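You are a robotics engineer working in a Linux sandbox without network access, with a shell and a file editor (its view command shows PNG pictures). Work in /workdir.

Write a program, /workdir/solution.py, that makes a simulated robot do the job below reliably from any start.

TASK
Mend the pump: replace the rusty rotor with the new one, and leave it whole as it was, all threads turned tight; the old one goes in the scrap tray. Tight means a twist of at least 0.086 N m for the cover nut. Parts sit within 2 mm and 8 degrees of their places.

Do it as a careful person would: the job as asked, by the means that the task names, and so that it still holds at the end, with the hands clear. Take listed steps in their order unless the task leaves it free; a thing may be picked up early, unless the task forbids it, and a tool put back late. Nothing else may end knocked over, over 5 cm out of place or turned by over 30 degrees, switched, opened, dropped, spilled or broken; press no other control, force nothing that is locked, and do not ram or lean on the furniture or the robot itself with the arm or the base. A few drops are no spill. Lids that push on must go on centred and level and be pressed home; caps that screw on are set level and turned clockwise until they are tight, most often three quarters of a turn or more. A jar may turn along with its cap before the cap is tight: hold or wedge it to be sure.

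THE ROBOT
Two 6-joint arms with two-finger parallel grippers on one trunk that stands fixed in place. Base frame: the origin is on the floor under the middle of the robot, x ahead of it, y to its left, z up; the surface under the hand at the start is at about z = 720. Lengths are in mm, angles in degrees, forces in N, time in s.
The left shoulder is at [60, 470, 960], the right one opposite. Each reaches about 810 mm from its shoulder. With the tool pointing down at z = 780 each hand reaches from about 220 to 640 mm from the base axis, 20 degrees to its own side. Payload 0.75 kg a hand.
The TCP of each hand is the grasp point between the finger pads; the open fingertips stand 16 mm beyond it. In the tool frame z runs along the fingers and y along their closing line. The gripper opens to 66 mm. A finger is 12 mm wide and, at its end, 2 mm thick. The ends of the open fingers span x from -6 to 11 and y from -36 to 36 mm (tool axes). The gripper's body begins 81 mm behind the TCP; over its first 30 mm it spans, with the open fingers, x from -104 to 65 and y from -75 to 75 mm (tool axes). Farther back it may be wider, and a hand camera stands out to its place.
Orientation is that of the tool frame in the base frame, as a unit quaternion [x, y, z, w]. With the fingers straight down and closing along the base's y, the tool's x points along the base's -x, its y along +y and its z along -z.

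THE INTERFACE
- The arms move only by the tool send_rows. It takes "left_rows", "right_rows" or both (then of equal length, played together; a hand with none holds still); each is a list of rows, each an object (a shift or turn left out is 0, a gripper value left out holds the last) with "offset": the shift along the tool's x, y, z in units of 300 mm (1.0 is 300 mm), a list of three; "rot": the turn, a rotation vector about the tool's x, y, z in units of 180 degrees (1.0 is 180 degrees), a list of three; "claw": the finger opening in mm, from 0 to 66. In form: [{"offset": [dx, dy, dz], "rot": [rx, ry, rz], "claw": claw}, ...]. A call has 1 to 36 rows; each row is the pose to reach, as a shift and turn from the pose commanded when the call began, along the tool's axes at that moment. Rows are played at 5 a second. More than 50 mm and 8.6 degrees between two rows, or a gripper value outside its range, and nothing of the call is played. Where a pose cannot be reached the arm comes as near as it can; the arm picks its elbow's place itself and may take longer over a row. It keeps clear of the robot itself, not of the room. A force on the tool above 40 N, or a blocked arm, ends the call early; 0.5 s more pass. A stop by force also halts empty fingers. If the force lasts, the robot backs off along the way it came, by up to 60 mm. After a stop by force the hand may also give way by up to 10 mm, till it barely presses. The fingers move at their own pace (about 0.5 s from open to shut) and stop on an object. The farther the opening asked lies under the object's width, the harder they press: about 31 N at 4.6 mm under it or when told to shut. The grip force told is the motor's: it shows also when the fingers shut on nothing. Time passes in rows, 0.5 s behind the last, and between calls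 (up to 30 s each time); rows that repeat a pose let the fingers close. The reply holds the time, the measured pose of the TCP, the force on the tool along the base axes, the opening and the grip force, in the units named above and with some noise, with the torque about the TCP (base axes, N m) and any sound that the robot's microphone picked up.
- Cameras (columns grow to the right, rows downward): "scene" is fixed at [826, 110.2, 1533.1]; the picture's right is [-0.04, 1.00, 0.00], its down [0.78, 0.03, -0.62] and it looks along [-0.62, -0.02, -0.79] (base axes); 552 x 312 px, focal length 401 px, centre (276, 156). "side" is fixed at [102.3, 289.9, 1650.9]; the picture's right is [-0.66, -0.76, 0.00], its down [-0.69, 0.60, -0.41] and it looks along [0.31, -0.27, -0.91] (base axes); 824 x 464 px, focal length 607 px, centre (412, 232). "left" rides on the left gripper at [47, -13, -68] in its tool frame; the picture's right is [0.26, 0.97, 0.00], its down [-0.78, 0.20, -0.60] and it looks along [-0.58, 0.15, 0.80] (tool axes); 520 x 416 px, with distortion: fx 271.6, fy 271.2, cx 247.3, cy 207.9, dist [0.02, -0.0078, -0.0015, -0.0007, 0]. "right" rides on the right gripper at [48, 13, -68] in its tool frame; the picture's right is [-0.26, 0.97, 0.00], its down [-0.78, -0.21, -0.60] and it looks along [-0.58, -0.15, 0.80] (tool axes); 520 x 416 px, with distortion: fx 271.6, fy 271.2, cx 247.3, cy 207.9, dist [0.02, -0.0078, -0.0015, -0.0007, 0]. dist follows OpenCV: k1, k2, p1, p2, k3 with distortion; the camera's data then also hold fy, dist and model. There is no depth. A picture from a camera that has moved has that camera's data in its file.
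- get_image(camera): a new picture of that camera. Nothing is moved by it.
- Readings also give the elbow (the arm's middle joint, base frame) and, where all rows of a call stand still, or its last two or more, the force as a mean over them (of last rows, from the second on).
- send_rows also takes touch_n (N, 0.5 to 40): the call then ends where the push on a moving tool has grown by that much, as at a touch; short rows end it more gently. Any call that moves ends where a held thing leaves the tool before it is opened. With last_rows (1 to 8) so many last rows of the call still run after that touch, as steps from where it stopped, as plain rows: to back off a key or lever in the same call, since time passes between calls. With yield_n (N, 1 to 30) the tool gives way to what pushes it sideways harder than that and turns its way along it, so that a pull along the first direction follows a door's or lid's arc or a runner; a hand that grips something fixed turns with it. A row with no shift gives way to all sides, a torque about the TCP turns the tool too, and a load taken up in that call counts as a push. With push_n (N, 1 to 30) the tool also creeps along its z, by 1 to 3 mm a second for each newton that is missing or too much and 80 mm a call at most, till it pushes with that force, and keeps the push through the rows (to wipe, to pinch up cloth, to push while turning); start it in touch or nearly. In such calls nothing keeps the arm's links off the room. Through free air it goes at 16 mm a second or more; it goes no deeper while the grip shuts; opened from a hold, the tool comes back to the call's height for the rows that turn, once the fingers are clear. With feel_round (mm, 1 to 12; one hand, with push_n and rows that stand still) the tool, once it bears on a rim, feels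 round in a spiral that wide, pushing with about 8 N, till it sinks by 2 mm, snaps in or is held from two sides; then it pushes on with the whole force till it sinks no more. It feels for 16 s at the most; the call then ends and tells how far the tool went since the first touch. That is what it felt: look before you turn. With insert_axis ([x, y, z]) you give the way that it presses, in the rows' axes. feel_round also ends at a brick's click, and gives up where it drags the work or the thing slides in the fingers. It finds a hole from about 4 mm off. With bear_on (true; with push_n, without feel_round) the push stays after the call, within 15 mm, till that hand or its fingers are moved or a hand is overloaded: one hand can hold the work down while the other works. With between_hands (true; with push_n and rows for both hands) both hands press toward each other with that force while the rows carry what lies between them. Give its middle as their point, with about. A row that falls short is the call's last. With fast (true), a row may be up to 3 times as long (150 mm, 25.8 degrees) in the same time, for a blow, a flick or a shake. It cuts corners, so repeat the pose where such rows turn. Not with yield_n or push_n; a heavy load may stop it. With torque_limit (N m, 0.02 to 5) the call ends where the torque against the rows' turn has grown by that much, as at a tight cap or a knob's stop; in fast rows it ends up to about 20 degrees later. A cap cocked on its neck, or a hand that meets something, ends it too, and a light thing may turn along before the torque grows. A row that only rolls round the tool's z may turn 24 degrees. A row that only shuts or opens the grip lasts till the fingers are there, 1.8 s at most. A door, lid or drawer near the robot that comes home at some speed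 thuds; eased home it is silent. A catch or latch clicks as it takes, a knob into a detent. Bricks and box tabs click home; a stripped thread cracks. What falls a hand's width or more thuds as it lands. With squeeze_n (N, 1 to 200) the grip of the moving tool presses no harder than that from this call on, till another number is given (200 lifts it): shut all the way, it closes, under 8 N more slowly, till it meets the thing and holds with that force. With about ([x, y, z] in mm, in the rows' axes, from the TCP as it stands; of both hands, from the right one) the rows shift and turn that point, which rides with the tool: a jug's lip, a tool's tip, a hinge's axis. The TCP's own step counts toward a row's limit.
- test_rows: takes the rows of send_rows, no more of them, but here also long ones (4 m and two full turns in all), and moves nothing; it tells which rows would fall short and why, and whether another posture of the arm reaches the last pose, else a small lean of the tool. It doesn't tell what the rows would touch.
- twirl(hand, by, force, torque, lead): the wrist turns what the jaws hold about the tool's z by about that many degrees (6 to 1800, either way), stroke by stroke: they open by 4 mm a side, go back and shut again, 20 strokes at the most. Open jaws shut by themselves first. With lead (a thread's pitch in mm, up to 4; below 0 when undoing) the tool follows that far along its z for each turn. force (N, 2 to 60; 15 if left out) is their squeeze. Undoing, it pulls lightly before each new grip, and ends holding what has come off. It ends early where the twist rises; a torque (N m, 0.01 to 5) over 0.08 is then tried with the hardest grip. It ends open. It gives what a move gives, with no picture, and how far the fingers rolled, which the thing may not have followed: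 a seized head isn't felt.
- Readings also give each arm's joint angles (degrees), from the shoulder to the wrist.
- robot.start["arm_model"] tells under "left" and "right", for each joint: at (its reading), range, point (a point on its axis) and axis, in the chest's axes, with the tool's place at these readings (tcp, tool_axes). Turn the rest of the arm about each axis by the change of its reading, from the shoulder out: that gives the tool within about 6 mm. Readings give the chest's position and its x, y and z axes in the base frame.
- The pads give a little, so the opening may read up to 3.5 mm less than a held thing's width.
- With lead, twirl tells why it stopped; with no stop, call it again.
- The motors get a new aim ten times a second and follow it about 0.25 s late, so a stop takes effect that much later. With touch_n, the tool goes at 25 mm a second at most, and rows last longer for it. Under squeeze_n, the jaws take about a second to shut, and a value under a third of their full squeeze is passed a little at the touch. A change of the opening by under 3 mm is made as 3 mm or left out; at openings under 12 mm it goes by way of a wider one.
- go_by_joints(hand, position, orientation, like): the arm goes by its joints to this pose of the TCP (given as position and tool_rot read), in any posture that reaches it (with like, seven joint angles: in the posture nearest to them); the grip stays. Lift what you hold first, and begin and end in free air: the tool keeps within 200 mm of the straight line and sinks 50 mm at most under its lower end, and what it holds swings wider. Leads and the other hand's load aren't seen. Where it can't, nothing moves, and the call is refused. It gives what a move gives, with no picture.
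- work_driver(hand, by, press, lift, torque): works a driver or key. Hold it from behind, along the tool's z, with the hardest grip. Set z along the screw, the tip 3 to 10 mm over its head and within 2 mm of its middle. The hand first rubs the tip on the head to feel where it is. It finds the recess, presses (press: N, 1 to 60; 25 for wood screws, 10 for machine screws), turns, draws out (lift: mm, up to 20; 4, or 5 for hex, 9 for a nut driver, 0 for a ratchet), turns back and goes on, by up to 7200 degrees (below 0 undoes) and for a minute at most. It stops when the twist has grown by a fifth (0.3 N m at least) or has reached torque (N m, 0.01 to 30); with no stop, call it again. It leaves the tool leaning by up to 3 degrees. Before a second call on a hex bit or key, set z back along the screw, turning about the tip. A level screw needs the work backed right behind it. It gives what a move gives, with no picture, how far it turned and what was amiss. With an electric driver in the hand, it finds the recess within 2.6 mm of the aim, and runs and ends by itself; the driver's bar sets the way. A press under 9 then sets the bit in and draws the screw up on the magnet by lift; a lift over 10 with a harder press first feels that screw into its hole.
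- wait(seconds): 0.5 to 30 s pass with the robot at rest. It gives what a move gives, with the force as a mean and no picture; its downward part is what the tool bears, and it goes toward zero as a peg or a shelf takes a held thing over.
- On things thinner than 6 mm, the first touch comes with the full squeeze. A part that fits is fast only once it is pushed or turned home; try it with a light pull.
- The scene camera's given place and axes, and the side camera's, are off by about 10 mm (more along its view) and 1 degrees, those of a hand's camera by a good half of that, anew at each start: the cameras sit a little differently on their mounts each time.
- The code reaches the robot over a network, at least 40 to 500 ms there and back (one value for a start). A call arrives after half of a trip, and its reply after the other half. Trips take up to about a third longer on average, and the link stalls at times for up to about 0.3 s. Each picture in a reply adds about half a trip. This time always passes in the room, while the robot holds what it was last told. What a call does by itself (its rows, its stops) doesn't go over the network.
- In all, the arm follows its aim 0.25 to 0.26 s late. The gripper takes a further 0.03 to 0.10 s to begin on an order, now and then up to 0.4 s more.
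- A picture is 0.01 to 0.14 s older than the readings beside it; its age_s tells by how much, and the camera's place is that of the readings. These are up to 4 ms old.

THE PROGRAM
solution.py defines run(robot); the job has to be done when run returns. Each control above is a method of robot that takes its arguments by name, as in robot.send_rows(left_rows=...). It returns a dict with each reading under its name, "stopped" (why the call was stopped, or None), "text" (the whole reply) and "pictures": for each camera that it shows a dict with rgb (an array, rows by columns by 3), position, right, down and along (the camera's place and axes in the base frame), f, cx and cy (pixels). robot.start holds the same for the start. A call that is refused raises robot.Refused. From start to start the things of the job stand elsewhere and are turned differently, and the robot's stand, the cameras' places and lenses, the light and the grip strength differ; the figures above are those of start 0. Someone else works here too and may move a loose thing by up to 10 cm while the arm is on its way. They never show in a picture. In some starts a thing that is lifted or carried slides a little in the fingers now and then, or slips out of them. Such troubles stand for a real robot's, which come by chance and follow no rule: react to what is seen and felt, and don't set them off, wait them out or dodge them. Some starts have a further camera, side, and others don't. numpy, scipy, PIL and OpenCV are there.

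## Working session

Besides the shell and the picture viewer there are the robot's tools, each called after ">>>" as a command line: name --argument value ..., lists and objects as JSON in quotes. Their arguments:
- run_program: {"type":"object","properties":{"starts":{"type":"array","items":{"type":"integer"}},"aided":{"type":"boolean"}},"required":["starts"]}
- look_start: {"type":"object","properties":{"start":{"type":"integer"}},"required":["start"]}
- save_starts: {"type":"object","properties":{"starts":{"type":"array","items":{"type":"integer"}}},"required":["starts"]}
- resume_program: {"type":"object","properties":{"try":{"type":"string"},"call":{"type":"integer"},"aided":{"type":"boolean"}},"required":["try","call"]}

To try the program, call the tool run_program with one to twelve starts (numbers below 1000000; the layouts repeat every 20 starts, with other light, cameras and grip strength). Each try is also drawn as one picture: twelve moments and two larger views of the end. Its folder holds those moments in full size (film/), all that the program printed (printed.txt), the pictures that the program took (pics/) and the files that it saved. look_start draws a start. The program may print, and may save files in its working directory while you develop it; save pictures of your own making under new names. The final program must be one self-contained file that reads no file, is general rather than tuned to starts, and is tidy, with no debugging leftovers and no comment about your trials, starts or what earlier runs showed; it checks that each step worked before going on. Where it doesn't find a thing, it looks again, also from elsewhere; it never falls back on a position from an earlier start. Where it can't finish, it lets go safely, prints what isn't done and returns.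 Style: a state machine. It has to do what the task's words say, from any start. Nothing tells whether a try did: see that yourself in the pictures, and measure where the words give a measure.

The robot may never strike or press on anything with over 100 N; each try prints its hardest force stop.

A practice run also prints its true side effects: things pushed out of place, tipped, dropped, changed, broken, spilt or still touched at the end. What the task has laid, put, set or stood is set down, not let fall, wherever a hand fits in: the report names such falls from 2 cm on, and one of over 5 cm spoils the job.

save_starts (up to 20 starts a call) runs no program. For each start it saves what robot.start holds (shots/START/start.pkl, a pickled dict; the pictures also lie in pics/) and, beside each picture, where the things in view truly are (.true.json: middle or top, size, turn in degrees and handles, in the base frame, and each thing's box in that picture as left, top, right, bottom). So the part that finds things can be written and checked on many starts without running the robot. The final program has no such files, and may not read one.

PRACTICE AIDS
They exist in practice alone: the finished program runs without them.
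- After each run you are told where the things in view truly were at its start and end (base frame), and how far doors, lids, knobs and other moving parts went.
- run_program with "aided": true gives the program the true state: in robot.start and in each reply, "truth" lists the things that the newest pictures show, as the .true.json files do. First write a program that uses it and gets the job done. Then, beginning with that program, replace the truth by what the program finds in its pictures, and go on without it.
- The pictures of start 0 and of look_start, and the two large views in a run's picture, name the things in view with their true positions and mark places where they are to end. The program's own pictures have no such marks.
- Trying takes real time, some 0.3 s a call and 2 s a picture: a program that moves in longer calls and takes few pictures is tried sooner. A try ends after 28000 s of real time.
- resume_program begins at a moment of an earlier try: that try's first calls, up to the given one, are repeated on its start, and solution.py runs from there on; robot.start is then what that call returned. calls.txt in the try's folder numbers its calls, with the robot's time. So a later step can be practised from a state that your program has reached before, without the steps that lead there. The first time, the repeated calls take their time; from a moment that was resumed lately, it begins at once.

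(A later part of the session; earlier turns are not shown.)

```bash
cd /workdir && ls && wc -l src/*.py
```

```text
aid.py
bak
build.py
data.py
dev.py
ed.py
ev.sh
exp1.py
exp10.py
exp11.py
exp12.py
exp13.py
exp14.py
exp2.py
exp3.py
exp4.py
exp5.py
exp6.py
exp7.py
exp8.py
exp9.py
inject.py
kin.py
lg.sh
lint.py
mont.py
off.py
par.sh
pics
runs
sc.py
shots
show.py
sol.py
solution.py
src
start0
t1.py
t2.py
t20.py
t21.py
t22.py
t23.py
t24.py
t25.py
t26.py
t27.py
t28.py
t29.py
t3.py
t30.py
t31.py
t32.py
t33.py
t34.py
t35.py
t36.py
t37.py
t38.py
t39.py
t4.py
t40.py
t41.py
t42.py
t43.py
t44.py
t45.py
t46.py
t47.py
t48.py
t49.py
t5.py
t50.py
t51.py
t52.py
t53.py
t54.py
t6.py
t60.py
t61.py
t62.py
t63.py
t64.py
t65.py
t66.py
t67.py
t68.py
t69.py
t7.py
t8.py
t9.py
tt.py
util.py
v
vis.py
  120 src/a_geom.py
  424 src/b_vision.py
  327 src/c_arm.py
  263 src/d_plan.py
  762 src/e_job.py
 1896 total
```

```bash
cd /workdir && cat src/e_job.py | sed -n 1,420p
```

```text
# ---------------------------------------------------------------- the skills

NARROW = (2, 2, 2)
NEAR = (6, 4, 2, 2)
FAR = (12, 8, 5, 3, 2, 2)
IN_PLACE = [0.3, 0.3, 0.1, 0.1, 0.1, 0.5]
STANDING = [4, 4, 0.1, 0.1, 0.1, 8]
ASKEW = [4, 4, 4, 8, 8, 8]
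IN_HAND = [0.7, 0.3, 2.5, 0.5, 4, 1.5]
ROTOR_LEEWAY = 5
TIGHT_TWIST = 0.16
PINCH_TURN = 5  # how far beyond whole turns a nut goes till it has that twist
LOOKOUT_RANGE = np.array([110, 220])
BACKED_OFF = pose([0, 0, -70])


class Mechanic:
    """Knows where the things are, and how to look for them, carry them and turn them."""

    def __init__(self, robot):
        self.robot = robot
        self.nuts, self.cover, self.old, self.new = make_parts()
        self.parts = [self.cover, self.old, self.new, *self.nuts]
        self.tray = Thing("scrap tray", TRAY, 180, bulk=TRAY_BULK)
        self.things = [self.tray, *self.parts]
        self.obstacles = []
        self.arms = [Arm(robot, name) for name in ("right", "left")]
        self.working = list(self.arms)
        self.table = TableMap()
        self.hemmed_in = None

    # What is where

    def scenery(self, without=None):
        """All known solids; the seated cover and the housing, unless a lost cover may hide it, are landmarks."""
        for arm in self.arms:
            if arm.held:
                arm.held.pose = arm.tool @ arm.grip
        landmark = COVER[0] if self.cover.seated else None
        housing = [solid.at(pose(), solid.flat and self.cover.lost) for solid in HOUSING]
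        return housing + [solid.at(thing.pose, solid is not landmark) for thing in self.things
                          if thing is not without and not thing.lost for solid in thing.bulk]

    def room(self, without=None, more=()):
        right, left = (arm.calibration[6:9] + apply(arm.base, arm.shoulder) for arm in self.arms)
        body = ROBOT_BODY.at(pose((right + left) / 2 * [1, 1, 0], turn_z(heading(left - right) - 90)))
        return Room(self.table.bare, [*self.scenery(without), *self.obstacles, body, *more])

    def look(self, arm, search=0):
        """Take a picture with a hand, and set the arm right by the pump if it shows."""
        view = arm.look()
        view.shows_pump = arm.sight_pump(view, self.scenery(), search)
        return view

    def look_round(self, arm, place):
        """Four views from above a place, with the wrist rolled on in between."""
        goal = arm.within_reach(arm.upright(place))
        way = 1 if arm.roll_left(1) > arm.roll_left(-1) else -1
        self.travel(arm, turned(goal, way * (307 - arm.roll_left(way, goal))), None if arm.held else 66)
        views = []
        while len(views) < 4:
            if views and not arm.roll(90 * way):
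                raise Trouble(f"the {arm.name} hand was stopped")
            views.append(self.look(arm))
            if arm.held:
                views[-1].maps["free"] *= views[-1].beside([apply(arm.tool @ arm.grip, arm.held.corners)], 8)
        return views

    def calibrate(self, arm):
        """Set an arm right by views of its fingers and of the pump; gives those of the pump and the table."""
        self.travel(arm, arm.within_reach(arm.upright([-15, -55 * arm.sign, 165])))
        if not arm.sight_fingers():
            raise Trouble(f"the {arm.name} camera doesn't show the fingers")
        by_fingers = arm.calibration, arm.doubt
        views = [self.look(arm, 60)]
        if not views[0].shows_pump:
            raise Trouble("the pump isn't where it seemed to be")
        for x, y, z, yaw in ((-10, 50, 150, 80), (-15, 50, 135, 0), (-20, 0, 160, -70)):
            arm.move(arm.within_reach(arm.upright([x, -y * arm.sign, z], yaw * arm.sign)))
            views.append(self.look(arm, 15))
        views += self.look_round(arm, [-30, -150 * arm.sign, 200])
        if not arm.recalibrate(views, self.scenery(), *by_fingers):
            raise Trouble(f"the {arm.name} camera's views of the pump don't agree")
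        return views

    def best_fit(self, thing, views, guesses, doubt, reaches=NEAR, axes=np.eye(3)):
        """The best fit from some guesses; a shiny thing is also sought narrowly, lest its highlights mislead."""
        others = self.scenery(thing)
        fits = (fit_pose(views, thing.solids + [solid.at(inverse(guess), True) for solid in others],
                         guess, doubt, steps, axes)
                for guess in guesses for steps in [reaches] + [NARROW] * thing.shiny)
        return max(fits, key=lambda fit: fit.hits * fit.score)

    def sight(self, thing, views, doubt, reaches=NEAR, axes=np.eye(3), guesses=None):
        """Fit a thing's pose anew; tells whether it is about where it was thought to be."""
        fit = self.best_fit(thing, views, guesses or [thing.pose], doubt, reaches, axes)
        if fit.score > 0.4:
            thing.pose = fit.pose
        return fit.score > 0.4

    def sight_loose(self, part, view, reaches=NEAR):
        """Sight a part that rests on something, and may be turned otherwise than it seemed."""
        return self.sight(part, [view], STANDING, reaches, guesses=[turned(part.pose, yaw) for yaw in (0, -15, 15, 30)])

    def is_gone(self, thing, views):
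        """Whether the views show a thing's place without the thing."""
        fit = self.best_fit(thing, views, [thing.pose], [2, 2, 1.5, 1, 1, 5])
        return fit.visible > 40 and fit.hits < 0.33 * fit.visible

    def props(self, thing, within):
        """How high whatever might bear a thing stands, up to some distance from each cell of the table."""
        tops = np.maximum(tops_of(self.scenery(thing)), 22 * ~self.table.bare)
        return cv2.dilate(tops, np.ones((int(2 * within / CELL),) * 2))

    def guesses(self, thing, views, rests, within):
        """Yield likely poses of a thing: first in one of these rests on some surface, then propped up anyhow."""
        tops = tops_of(self.scenery(thing))
        away = np.linalg.norm(TABLE[..., :2] - thing.middle()[:2], axis=2)
        near = (depth_within(~self.table.bare) < 25 + thing.radius / 2) & (away < within)
        places = np.r_[TABLE[near], (TABLE + tops[..., None] * UP)[near & (tops > 0)]]
        over_seat = grid([], [], []) if thing.seat is None else thing.seat[:3, 3] + grid([0], [0], range(24))
        corners = apply(thing.pose, thing.corners)
        sunk = (tops[cells(corners)] - corners[:, 2]).max()
        resting = [raised(thing.pose, sunk * (abs(sunk) < 6))]
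        resting += likely_poses(views, thing.solids, thing.headings(pose()), over_seat, 3)
        for rest in rests:
            rough = likely_poses(views, thing.solids, thing.headings(rest), places, 30)
            resting += shaken_home(views, thing.solids, rough, [2, 2, 0, 0, 0, 7], 10)
        yield resting
        props = self.props(thing, thing.radius)
        near &= (away < 130) & (TABLE[..., :2] % 6 == 0).all(2)
        places = np.vstack([TABLE[near & (props + thing.radius * (props > 0) > z - 8)] + z * UP
                            for z in range(6, 100, 6)])
        rough = likely_poses(views, thing.solids, thing.all_turns(), places, 60, 2.5)
        yield shaken_home(views, thing.solids, rough, [2, 2, 2, 7, 7, 7], 10)

    def merit(self, thing, views, fit):
        """How well a fit shows a thing, best where the table was bare; 0 if it is sunk in something or floats."""
        corners = apply(fit.pose, thing.corners)
        core = apply(fit.pose, np.outer((0, 1, 1.7) if thing is self.cover else (1, 1.7), thing.centre))
        below = self.props(thing, 8)[cells(corners)]
        sunk = corners[:, 2].min() < -4 or any(solid.contains(point) for solid in HOUSING[:3] for point in core)
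        if sunk or (corners[:, 2] - below).min() > 8:
            return 0
        hits = fit.hits
        if thing is self.cover:  # its outline is the same from both sides, so its boss has to tell
            boss = fit_pose(views, BOSS, fit.pose, IN_PLACE, (2,))
            hits += boss.hits - boss.visible / 4
        return hits / max(fit.visible, 220) * (1 + 0.25 * np.mean(below == 0))

    def find(self, thing, views, within=np.inf, upright=False):
        """Search views for a thing, up to some distance from where it was; tells whether it shows."""
        others = [part for part in self.parts if part not in (thing, self.cover) and not part.lost]
        views = [view.without([apply(part.pose, part.corners) for part in others]) for view in views]
        best, best_merit = None, thing.least_score
        for guesses in self.guesses(thing, views, thing.rests[:1] if upright else thing.rests, within):
            for guess in guesses + [guess @ pose(8 * UP, DOWN) for guess in guesses if thing is self.cover]:
                fit = self.best_fit(thing, views, [guess], STANDING, NEAR[1:])
                askew = self.best_fit(thing, views, [fit.pose], ASKEW, FAR[1:])
                merits = self.merit(thing, views, fit), self.merit(thing, views, askew) - 0.05
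                change = difference(askew.pose, fit.pose)
                if max(merits) > best_merit:
                    propped = merits[1] > merits[0] + 0.05 and (not -4 < change[2] < 3 or norm(change[3:5]) > 5)
                    best, best_merit = (askew if propped else fit).pose, max(merits)
            if upright or best_merit > thing.least_score + 0.1:
                break
        if best is not None:
            thing.pose = turned(best, 180 * (thing is self.cover and best[:3, 0] @ thing.pose[:3, 0] < 0))
        return best is not None

    def seek(self, thing, views):
        """Look for a lost thing: in these views, then where it last was, then all over the table."""
        def look_at(place, height):
            arm = min(self.arms, key=lambda arm: (not arm.held, 60 * (arm not in self.working) + arm.sign * place[1]))
            place = place - np.clip(norm(place) - 110, 0, 50) * unit(place)
            return self.look_round(arm, np.r_[place / max(norm(place / LOOKOUT_RANGE), 1), height])

        stations = [(thing.middle()[:2], 160), ((-40, -200), 190), ((-40, 200), 190), ((-100, 0), 200), ((90, 0), 200)]
        for station in stations + [None]:
            if self.find(thing, views):
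                close = look_at(thing.middle()[:2], 165)
                if self.find(thing, close, 25):
                    thing.lost = thing.hidden = False
                    return close
            if station:
                views = look_at(np.array(station[0], float), station[1]) + views[:8]
        thing.hidden = True
        return []

    def note_seated(self, part):
        """Tell from its pose whether a part sits in its place; a nut does once it is on its stud."""
        error = difference(part.pose, part.seat)
        height, tilt = (10, 6) if part in self.nuts else (1.3, 2.7)
        part.seated = norm(error[:2]) < 2 and error[2] < height and tilt_of(part.pose) < tilt

    def in_tray(self, part):
        return bool(np.all(np.abs(apply(inverse(self.tray.pose), part.middle())) < [64, 54, 45]))

    def sight_held(self, arm):
        """See how the held part sits in the fingers by now; it may have slid down or turned in them."""
        part = arm.held
        view = self.look(arm)
        part.pose = arm.tool @ arm.grip
        guesses = [raised(part.pose, -slide) for slide in np.arange(0, np.clip(part.overhang(arm.tool) - 3, 1, 25), 7)]
        guesses += [turned(part.pose, yaw) for yaw in (-8, 8, -16, 16, -25, 25) if part not in self.nuts]
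        if self.sight(part, [view], IN_HAND, FAR, arm.tool[:3, :3], guesses):
            arm.grip = inverse(arm.tool) @ part.pose
        return view

    # Moving about

    def park(self, arm):
        self.travel(arm, arm.upright(apply(arm.base, [300, -arm.sign * 400, 1010])), 66, alone=False)
        self.working.remove(arm)

    def travel(self, arm, goal, opening=None, alone=True):
        """Go to a pose in free air over whatever is in the way, with the other arm parked."""
        for other in [other for other in self.working if alone and other is not arm]:
            self.park(other)
        self.working += [arm] * (arm not in self.working)
        start = arm.tool
        marks = [goal]
        if self.table.bare is not None:
            room = self.room(self.arms[0].held or self.arms[1].held)
            points = hand_points(round(max(arm.opening, opening or 0)))
            if arm.held:
                points = np.r_[points, apply(arm.grip, arm.held.corners[::3])]
            change = difference(goal, start)
            if abs(arm.joints_for(goal)[5] - arm.joints[5]) > 20:
                points = np.vstack([points @ turn_z(angle) for angle in range(0, 360, 20)])
            way = [nudged(start, change * share) for share in np.linspace(0, 1, int(norm(change[:3]) / 8) + 2)]
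            lacking = np.array([12 - room.clearance(apply(mark, points), 1) for mark in way])
            if lacking.max() > 4:
                level = max(mark[2, 3] + lack for mark, lack in zip(way, lacking) if lack > 0)
                marks = [arm.within_reach(raised(end, level - end[2, 3])) for end in (start, goal)
                         if level > end[2, 3] + 2] + marks
        for mark in marks:
            if norm(difference(mark, arm.tool)[:2]) > 20:
                arm.anchor()
            arm.move(mark, 12 if arm.held else 20, opening if mark is goal else None)

    # Picking and placing

    def spots_for(self, part, more=()):
        """Where a part that is out of the pump may be set down on the table."""
        return self.room(part, more).free_spots(part, part.rests[:1], near=part.seat[:2, 3])

    def tray_spots(self):
        room = self.room(self.old)
        floor = room.heights[cells(self.tray.pose[:3, 3])]
        return room.free_spots(self.old, self.old.rests, floor, self.tray.pose[:2, 3], apart=20)

    def arrange(self, part, goals, into_seat=False):
        """Choose the arm, grasp and goal for a part; if need be it is first stood elsewhere on the table."""
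        for _ in range(4):
            try:
                arm, grasp, goal, direct = self.room(part).route(self.arms, part, goals, into_seat)
            except Trouble:
                self.hemmed_in = None if part.on_pump() or self.in_tray(part) else part
                raise
            if direct:
                return arm, grasp, goal
            self.take(arm, part, grasp)
            self.set_down(arm, goal)
        raise Trouble(f"the {part.name} can't be brought to its place")

    def reach_for(self, arm, part, grasp):
        """Bring the open fingers down round a part, looking at it on the way."""
        above = part.overhang(part.pose @ grasp) + 8
        self.travel(arm, raised(part.pose @ grasp, above + 20), part.hold.opening)
        for height, reaches in ((above, FAR), (0, NEAR)):
            view = self.look(arm)
            if part.seated:
                self.sight(part, [view], IN_PLACE)
            elif not self.sight_loose(part, view, reaches) and self.is_gone(part, [view]):
                part.lost = True
                raise Trouble(f"the {part.name} is no longer where it was")
            arm.move(raised(part.pose @ grasp, height), 3)
        self.sight(part, [self.look(arm)], IN_PLACE if part.seated else STANDING)

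    def grip(self, arm, part, grasp):
        """Shut the fingers on a part; they draw it into their middle."""
        for _ in range(4):
            if not arm.settle(part.pose @ grasp, 0.8, 1.4) or arm.pull < -12:
                arm.relax(-0.5)
            arm.jaws(part.hold.width - 12)
            if abs(arm.opening / part.hold.width - 1) < 0.105:
                grip = inverse(arm.tool) @ part.pose
                arm.held, arm.grip = part, pose([0, -apply(grip, part.hold.point)[1], 0]) @ grip
                return
            arm.jaws(part.hold.opening)
            if part in self.nuts and part.seated:
                self.sight_nut(arm, part, 30)
            elif not (part.seated or self.sight_loose(part, self.look(arm))):
                break
        raise Trouble(f"the fingers missed the {part.name}")

    def take(self, arm, part, grasp):
        """Pick a part up, drawing it straight off if it is on the pump."""
        self.reach_for(arm, part, grasp)
        self.grip(arm, part, grasp)
        if not part.on_pump():
            arm.move(raised(arm.tool, 20), 3)
        elif not arm.lift(42 if part is self.cover else 27, 28):
            raise Trouble(f"the {part.name} is stuck")
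        part.seated = False
        self.sight_held(arm)

    def let_go(self, arm):
        """Open the fingers and rise clear of the part."""
        arm.relax(0.5)
        part = arm.release()
        arm.jaws(part.hold.opening)
        arm.move(raised(arm.tool, part.overhang(arm.tool) + 15), 4)

    def touch_down(self, arm, goal):
        """Lower the held part till the surface bears it."""
        arm.move(raised(goal, 10) @ inverse(arm.grip), 4)
        self.sight_held(arm)
        tool = goal @ inverse(arm.grip)
        arm.move(raised(tool, 3), 2)
        arm.lower(raised(tool, -10), across=3)
        self.sight_held(arm)
        if not -8 < arm.held.pose[2, 3] - goal[2, 3] < 5:
            raise Trouble(f"the {arm.held.name} doesn't come to stand at the right height")

    def set_down(self, arm, goal):
        """Stand the held part on the table or in the tray; a spot that won't take it is shunned from then on."""
        part = arm.held
        self.travel(arm, raised(goal, 34) @ inverse(arm.grip))
        view = self.sight_held(arm)
        if part is self.old and norm(goal[:2, 3] - self.tray.pose[:2, 3]) < 60:
            self.tray.lost = self.is_gone(self.tray, [view])
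            if self.tray.lost:
                raise Trouble("the scrap tray is no longer where it was")
        try:
            self.touch_down(arm, goal)
        except Trouble:
            if arm.held:
                self.obstacles.append(Solid(circle(4, goal[:2, 3]), 0, TRAY_FLOOR + 1))
            raise
        self.let_go(arm)
        part.pose = nudged(goal, difference(part.pose, goal) * [1, 1, 0, 0, 0, 1])
        if not self.sight_loose(part, self.look(arm)):
            part.lost = True
            raise Trouble(f"the {part.name} didn't stay as it was set down")

    def easiest(self, arm, spots, then=pose()):
        """The spot that suits the held part best, with room for the hand to move on by then."""
        room, tools = self.room(arm.held), np.reshape([spot for spot, _ in spots], (-1, 4, 4)) @ inverse(arm.grip)
        costs = [cost for _, cost in spots]
        for change in (pose(), then) if spots else ():
            costs = costs + room.strain(arm, tools @ change, arm.held.hold.opening) / 2
        if not np.isfinite(costs).any():
            raise Trouble(f"there is no room for the {arm.held.name}")
        return spots[np.argmin(costs)][0]

    def hand_over(self, giver, taker, grasp):
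        """Let the other hand take the held cover by its boss; whichever hand is left empty withdraws."""
        cover, rim_hold = self.cover, self.cover.hold
        cover.hold = cover.holds[0]
        try:
            self.travel(taker, cover.pose @ grasp @ BACKED_OFF, cover.hold.opening, alone=False)
            for gap, shifts in ((35, (-8, 0, 8)), (15, [0]), (0, [0])):
                guesses = [pose(shift) @ cover.pose for shift in grid(shifts, shifts, shifts)]
                if not self.sight(cover, [self.look(taker)], ASKEW, FAR, guesses=guesses):
                    raise Trouble(f"the {taker.name} camera doesn't show the cover")
                giver.grip = inverse(giver.tool) @ cover.pose
                taker.move(cover.pose @ grasp @ pose(-gap * UP), 4)
            self.grip(taker, cover, grasp)
            giver.release()
        finally:
            idle, opening = (giver, rim_hold.opening) if taker.held else (taker, cover.hold.opening)
            cover.hold = cover.hold if taker.held else rim_hold
            idle.jaws(opening)
            idle.move(idle.tool @ BACKED_OFF, 4)
            self.park(idle)

    def insert(self, arm, goal, entry, play, twist):
        """Lower the held part to a pose in the pump; it first meets it entry mm higher up."""
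        part = arm.held
        self.travel(arm, raised(goal, entry + 18) @ inverse(arm.grip))
        self.sight_held(arm)
        arm.move(raised(goal, entry + 6) @ inverse(arm.grip), 2)
        self.sight_held(arm)
        arm.settle(raised(goal, entry + 2.5) @ inverse(arm.grip), 0.5, 2)
        for radius in (0, 1.0, 1.6, 2.2, 1.6, 2.8):
            if radius:
                arm.wiggle(radius, twist * radius)
            arm.lower(raised(goal, -4) @ inverse(arm.grip))
            self.sight_held(arm)
            if part.pose[2, 3] < goal[2, 3] + play:
                part.seated = True
                return
        raise Trouble(f"the {part.name} doesn't go into its place")

    def leave_seated(self, arm, goal):
        """Let go of an inserted part, and see that it sits right."""
        part = arm.held
        part.lost = True
        self.let_go(arm)
        part.pose, part.seated = goal, False
        if self.sight(part, [self.look(arm)], [0.5, 0.5, 1, 1.5, 1.5, 4], FAR[1:]):
            part.lost = False
            self.note_seated(part)
        if not part.seated:
            raise Trouble(f"the {part.name} doesn't sit right")

    # Nuts

    def sight_nut(self, arm, nut, doubt):
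        """See how high a nut sits on its stud and how it is turned, which is known within doubt."""
        nut.pose = pose([*nut.seat[:2, 3], np.clip(nut.pose[2, 3], COVER_TOP, 71)], turn_z(yaw_of(nut.pose)))
        guesses = [turned(raised(nut.pose, height), yaw) for height in (0, -2.5, 2.5)
                   for yaw in range(-30, 30, 10) if abs(yaw) <= doubt]
        on_stud = [0.2, 0.2, 1.0, 0.1, 0.1, min(doubt, 5)]
        return self.sight(nut, [self.look(arm)], on_stud, (4, 3, 2, 2), guesses=guesses)

    def wound_up(self, arm, nut, way):
        """The grasp of a nut from which the wrist can turn it farthest: way 1 undoes, -1 tightens."""
```

```bash
cd /workdir && cat src/e_job.py | sed -n 420,762p
```

```text
        """The grasp of a nut from which the wrist can turn it farthest: way 1 undoes, -1 tightens."""
        grasps = nut.hold.grasps[nut.hold.straight & arm.reaches(nut.pose @ nut.hold.grasps, 2)]
        if not len(grasps):
            raise Trouble("a nut is out of reach")
        return max(grasps, key=lambda grasp: arm.roll_left(way, nut.pose @ grasp))

    def grip_nut(self, nut, way):
        """Take a nut that is on its stud by its flats; gives the arm."""
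        arm = self.room(nut).route(self.arms, nut, [(nut.pose, 0)], True)[0]
        self.travel(arm, raised(nut.pose @ self.wound_up(arm, nut, way), 28), nut.hold.opening + 6)
        nut.lost = not self.sight_nut(arm, nut, 30)
        if nut.lost:
            raise Trouble("a nut isn't on its stud")
        for height, pace in ((14, 4), (0, 2)):
            grasp = self.wound_up(arm, nut, way)
            arm.move(raised(nut.pose @ grasp, height), pace, nut.hold.width + 12)
            self.sight_nut(arm, nut, 3)
        self.grip(arm, nut, grasp)
        return arm

    def regrip(self, arm, nut, way):
        """Let go of a nut, wind the wrist back, and take it by its flats again."""
        arm.release()
        arm.relax()
        arm.jaws(nut.hold.width + 12)
        grasp = self.wound_up(arm, nut, way)
        arm.roll(way * (arm.roll_left(way) - arm.roll_left(way, nut.pose @ grasp)))
        self.sight_nut(arm, nut, 1.5)
        self.grip(arm, nut, grasp)

    def unscrew(self, arm, nut):
        """Turn the held nut up its stud until a light pull lifts it off."""
        for stroke in range(14):
            arm.relax(-0.6)
            arm.roll(min(arm.roll_left(1), 300))
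            if (stroke >= 7 or nut.pose[2, 3] > COVER_TOP + 7.3) and arm.lift(8, 8):
                nut.seated = False
                self.sight_held(arm)
                return
            self.regrip(arm, nut, 1)
        raise Trouble("a nut doesn't come off")

    def screw_down(self, arm, nut):
        """Run the held nut down its stud until the twist reads tight."""
        idle = [0.0]
        for _ in range(14):
            arm.relax(1.1 if (arm.tool @ arm.grip)[2, 3] > COVER_TOP + 5 else 0.3)
            while arm.roll_left(-1) > 30:
                pace = 5 if (arm.tool @ arm.grip)[2, 3] < COVER_TOP + 3.5 else 15
                if arm.roll(-min(arm.roll_left(-1) - 25, 34 * pace), pace, torque_limit=0.08):
                    idle.append(arm.twist)
                elif self.tighten(arm, TIGHT_TWIST + max(np.median(idle) - 0.03, 0)):
                    return
            self.regrip(arm, nut, -1)
        raise Trouble("a nut doesn't get tight")

    def tighten(self, arm, twist):
        """Turn on in small steps; tells whether the twist got this high."""
        twists = [0.0]
        arm.relax()
        for _ in range(7):
            arm.roll(-3, 3)
            twists.append(arm.twist)
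            if np.mean(twists[-2:]) > twist:
                print(f"A nut is turned to {np.mean(twists[-2:]):.2f} N m.")
                return True
        return False


# ---------------------------------------------------------------- the state machine

SETBACKS_PER_STATE = 8


class Job(Mechanic):
    """Each state does its work and names the next one; a trouble leads to the state recover."""

    def __init__(self, robot):
        super().__init__(robot)
        self.state = "survey"
        self.setbacks = Counter()
        self.trouble = None

    def run(self):
        while self.state:
            self.step()

    def step(self):
        try:
            self.state = getattr(self, self.state)()
        except Exception as trouble:
            print(f"Setback in {self.state}: {trouble}")
            self.trouble = str(trouble)
            self.setbacks[self.state] += 1
            self.state = "recover" if self.setbacks[self.state] <= SETBACKS_PER_STATE else "finish"

    def loose_parts(self):
        return [part for part in self.parts if not (part.lost or part.seated)]

    def strays(self):
        return [part for part in self.loose_parts() if part.on_pump() and not part.overturned()]

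    def closed(self):
        """Whether the cover is back on; till then it may lie over a lost nut."""
        return self.new.seated and self.cover.seated

    def work_left(self):
        """The states that still have work to do, in their order."""
        opening = not self.new.seated
        needs = {"take_nut_off": opening and any(nut.seated for nut in self.nuts),
                 "take_cover_off": opening and self.cover.seated,
                 "scrap_old_rotor": self.old.seated or self.old.dropped or not self.in_tray(self.old),
                 "fit_new_rotor": opening,
                 "turn_rotor_home": not opening and abs(self.new.turn_from_seat()) > ROTOR_LEEWAY,
                 "put_cover_on": not self.closed(),
                 "put_nut_on": not all(nut.tight for nut in self.nuts)}
        return [state for state, needed in needs.items() if needed]

    def survey(self):
        """Find the pump, set both arms right by it, and look over the table."""
        self.table = TableMap()
        views = [View(picture) for picture in self.robot.start["pictures"].values()]
        if self.setbacks:
            for arm in self.arms:
                arm.set_bench(pose())
            arm = self.arms[self.setbacks["survey"] % 2]
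            views = self.look_round(arm, [330, -30 * arm.sign * self.setbacks["survey"], 1030])
            self.park(arm)
            views += [View(self.robot.get_image(camera=name)["pictures"][name])
                      for name in ("scene", "side") if name in self.robot.start["pictures"]]
        bench = find_pump(views, 720)
        for arm in self.arms:
            arm.set_bench(bench)
        views = [view for arm in self.arms for view in self.calibrate(arm)]
        self.table.update(views, self.scenery())
        for thing in (self.tray, self.new):
            thing.lost = not self.find(thing, views, upright=True)
        self.table.update(views, self.scenery())
        roll = Thing("kitchen roll", KITCHEN_ROLL, 360)  # as grey as the table, so the map misses it
        guesses = likely_poses(views, roll.solids, [pose()], TABLE[::2, ::2].reshape(-1, 3), 12, 1.8)
        if self.sight(roll, views, STANDING, FAR, guesses=guesses):
            self.obstacles = [Solid(circle(62), 0, 235).at(roll.pose)]
        return "check"

    def check(self):
        """See that the loose things are where they were, find those that aren't, and choose the next step."""
        arm = self.working[-1]
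        views = self.look_round(arm, [0, 0, 170])
        for thing in self.things:
            if not (thing.lost or thing.seated or thing is arm.held):
                thing.lost = self.is_gone(thing, views)
        for thing in self.things:
            if thing.lost and (self.closed() or not thing.hidden) and (thing is self.tray or not arm.held):
                views += self.seek(thing, views)
                if thing in self.parts and not thing.lost:
                    self.note_seated(thing)
        self.table.update(views, self.scenery())
        missing = [thing for thing in self.things if thing.lost and (thing not in self.nuts or self.closed())]
        if missing:
            self.trouble = f"the {missing[0].name} is nowhere to be seen"
        if arm.held or self.strays():
            return "clear_away"
        if missing:
            return "finish"
        if self.hemmed_in:
            return "push_clear"
        if any(part.overturned() for part in self.loose_parts()):
            return "turn_cover_over" if self.cover.overturned() else "turn_nut_over"
        return (self.work_left() + ["finish"])[0]

    def take_nut_off(self):
        nut = next(nut for nut in self.nuts if nut.seated)
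        kept = self.room(self.cover).route(self.arms, self.cover, self.spots_for(self.cover), False)[2]
        arm = self.grip_nut(nut, 1)
        self.unscrew(arm, nut)
        self.set_down(arm, self.easiest(arm, self.spots_for(nut, [COVER[0].at(kept)])))
        return "check"

    def take_cover_off(self):
        arm, grasp, goal = self.arrange(self.cover, self.spots_for(self.cover))
        self.take(arm, self.cover, grasp)
        self.set_down(arm, goal)
        return "check"

    def scrap_old_rotor(self):
        """Set the rusty rotor down in the tray; one that has fallen in is picked up once more if it can be."""
        self.old.dropped = False
        arm, grasp, goal = self.arrange(self.old, self.tray_spots())
        self.take(arm, self.old, grasp)
        self.set_down(arm, goal)
        return "check"

    def fit_new_rotor(self):
        """Lower the new rotor in mesh with the ring's teeth, however the ring stands."""
        arm, grasp, goal = self.arrange(self.new, [(turned(self.new.seat, yaw), 0) for yaw in range(0, 360, 90)], True)
        self.travel(arm, raised(goal @ grasp, 40), 66)
        view = self.look(arm)
        ring = max((fit_pose([view], RING, pose([0, ECCENTRICITY, BODY_TOP], turn_z(yaw)), [0.4, 0.4, 0.3, 0.3, 0.3, 6])
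                    for yaw in range(-36, 36, 9)), key=lambda fit: fit.score)
        goal = turned(goal, 1.25 * wrap(yaw_of(ring.pose), 72))
        self.take(arm, self.new, grasp)
        self.insert(arm, goal, 14, 2.5, 2.5)
        self.leave_seated(arm, goal)
        return "check"

    def turn_rotor_home(self):
        """Turn the new rotor in the pump, and the ring with it, till it stands as the old one did."""
        arm, grasp, _ = self.arrange(self.new, [(self.new.pose, 0)], True)
        self.reach_for(arm, self.new, grasp)
        self.grip(arm, self.new, grasp)
        arm.relax()
        arm.roll(-self.new.turn_from_seat(), 3)
        self.leave_seated(arm, self.new.seat)
        if abs(self.new.turn_from_seat()) > ROTOR_LEEWAY:
            raise Trouble("the new rotor is still turned from its place")
        return "check"

    def put_cover_on(self):
        arm, grasp, goal = self.arrange(self.cover, [(self.cover.seat, 0)], True)
        self.travel(arm, raised(goal @ grasp, 45), 66)
        self.look(arm)
        self.take(arm, self.cover, grasp)
        self.insert(arm, goal, 38, 2.5, 1.0)
        self.leave_seated(arm, goal)
        return "check"

    def put_nut_on(self):
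        nut = next(nut for nut in self.nuts if not nut.tight)
        if nut.seated:
            arm = self.grip_nut(nut, -1)
        else:
            starts = [turned(raised(nut.seat, 7.5), yaw) for yaw in range(PINCH_TURN, 360, 60)]
            arm, grasp, _ = self.arrange(nut, [(start, 0) for start in starts], True)
            self.take(arm, nut, grasp)
            goal = max(starts, key=lambda start: arm.reaches(start @ grasp, 6) * arm.roll_left(-1, start @ grasp))
            self.insert(arm, goal, 4.5, 2.2, 0)
        self.screw_down(arm, nut)
        self.let_go(arm)
        if not self.sight_nut(arm, nut, 30):
            raise Trouble("a nut isn't on its stud")
        if nut.pose[2, 3] > COVER_TOP + 3.5:
            self.unscrew(self.grip_nut(nut, 1), nut)
            raise Trouble("a nut jams on its stud")
        nut.tight = True
        return "check"

    def clear_away(self):
        """Set down a part that is left in the hand, or has fallen onto the pump."""
        arm = self.working[-1]
        part = arm.held or self.strays()[0]
        spots = [(spot, cost + 3 + tilt_of(spot) / 10) for spot, cost in self.room(part).free_spots(part, part.rests)]
        if part is self.old and not self.tray.lost:
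            spots += self.tray_spots()
        if not arm.held:
            arm, grasp, _ = self.arrange(part, spots)
            self.take(arm, part, grasp)
        self.set_down(arm, self.easiest(arm, spots))
        return "check"

    def push_clear(self):
        """Push a part that no hand can grasp where it lies out into the open."""
        part, self.hemmed_in = self.hemmed_in, None
        arm, first, last = self.room(part).push(self.arms, part)
        self.travel(arm, raised(first, 65), 0)
        self.look(arm)
        arm.move(first, 3)
        arm.settle(first, 1.5)
        part.lost = True
        arm.move(last, 2)
        arm.move(raised(last, 65), 5)
        return "check"

    def turn_cover_over(self):
        """Bring the overturned cover upright by passing it from hand to hand, as low and as near as can be."""
        def taker_costs(place):
            tools = place @ by_boss.grasps
            return sum(room.strain(taker, tools @ change, by_boss.opening) / 2 for change in (pose(), BACKED_OFF))

        cover, by_boss, room = self.cover, self.cover.holds[0], self.room(self.cover)
        on_end = [raised(cover.lying(tilt, roll), z) for tilt, roll, z in grid((70, 90, 110), (90, 270), (15, 60, 120))]
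        spots = [(spot, cost + spot[2, 3] / 15 + norm(difference(spot, cover.pose)[:2]) / 70)
                 for spot, cost in room.free_spots(cover, on_end, apart=70)]
        giver, grasp, _ = self.arrange(cover, spots)
        cover.rim_holds.sort(key=lambda hold: hold is cover.hold)  # should this hold fail, another comes next
        taker = next(arm for arm in self.arms if arm is not giver)
        self.take(giver, cover, grasp)
        spots = [(spot, cost + taker_costs(spot).min()) for spot, cost in spots if giver.sign * spot[1, 2] > 0.5]
        self.travel(giver, self.easiest(giver, spots, BACKED_OFF) @ inverse(giver.grip))
        self.sight_held(giver)
        self.hand_over(giver, taker, by_boss.grasps[taker_costs(cover.pose).argmin()])
        self.sight_held(taker)
        self.set_down(taker, self.easiest(taker, self.spots_for(cover)))
        return "check"

    def turn_nut_over(self):
        """Tip an overturned nut past its balance, low over the table, and draw the hand away."""
        nut = next(part for part in self.loose_parts() if part.overturned())
        rolls = round(heading(nut.pose[2, :2] * [-1, 1]), -1) + np.array([0, 60, 120])
        rests = [raised(nut.lying(tilt, roll), 6) for tilt in (20, 35, 50, 100) for roll in rolls]
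        spots = [(spot, cost + tilt_of(spot) / 6) for spot, cost in self.room(nut).free_spots(nut, rests)]
        arm, grasp, _ = self.arrange(nut, spots)
        self.take(arm, nut, grasp)
        back = pose([0, 0, -15])
        tool = self.easiest(arm, spots, back) @ inverse(arm.grip)
        self.travel(arm, raised(tool, 25))
        arm.lower(raised(tool, -3), across=3)
        arm.relax()
        arm.release().lost = True
        arm.jaws(nut.hold.opening)
        arm.move(raised(arm.tool @ back, 8), 3)
        arm.move(raised(arm.tool, 40), 5)
        return "check"

    def recover(self):
        """Get the hand free of the work, with the part that it holds unless that is fast."""
        if self.table.bare is None:
            return "survey"
        for arm in self.working:
            if arm.held and (arm.held.seated or not arm.lift(45, 28)):
                self.let_go(arm)
            if not arm.held:
                arm.jaws(max(arm.opening, 26))
                arm.move(arm.within_reach(raised(arm.tool, max(130 - arm.tool[2, 3], 5))), 8)
        return "check"

    def finish(self):
        """Leave the hands empty and clear, and tell what isn't done."""
        for arm in list(self.working):
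            with suppress(Exception):
                if arm.held:
                    arm.lower(raised(arm.tool, -arm.tool[2, 3]), 6, 3)
                    self.let_go(arm)
            with suppress(Exception):
                self.park(arm)
        if self.work_left():
            print(f"Stopped, as {self.trouble}. Not done:", ", ".join(self.work_left()).replace("_", " "))
        else:
            print("The pump is mended.")
        return None


def run(robot):
    Job(robot).run()
```

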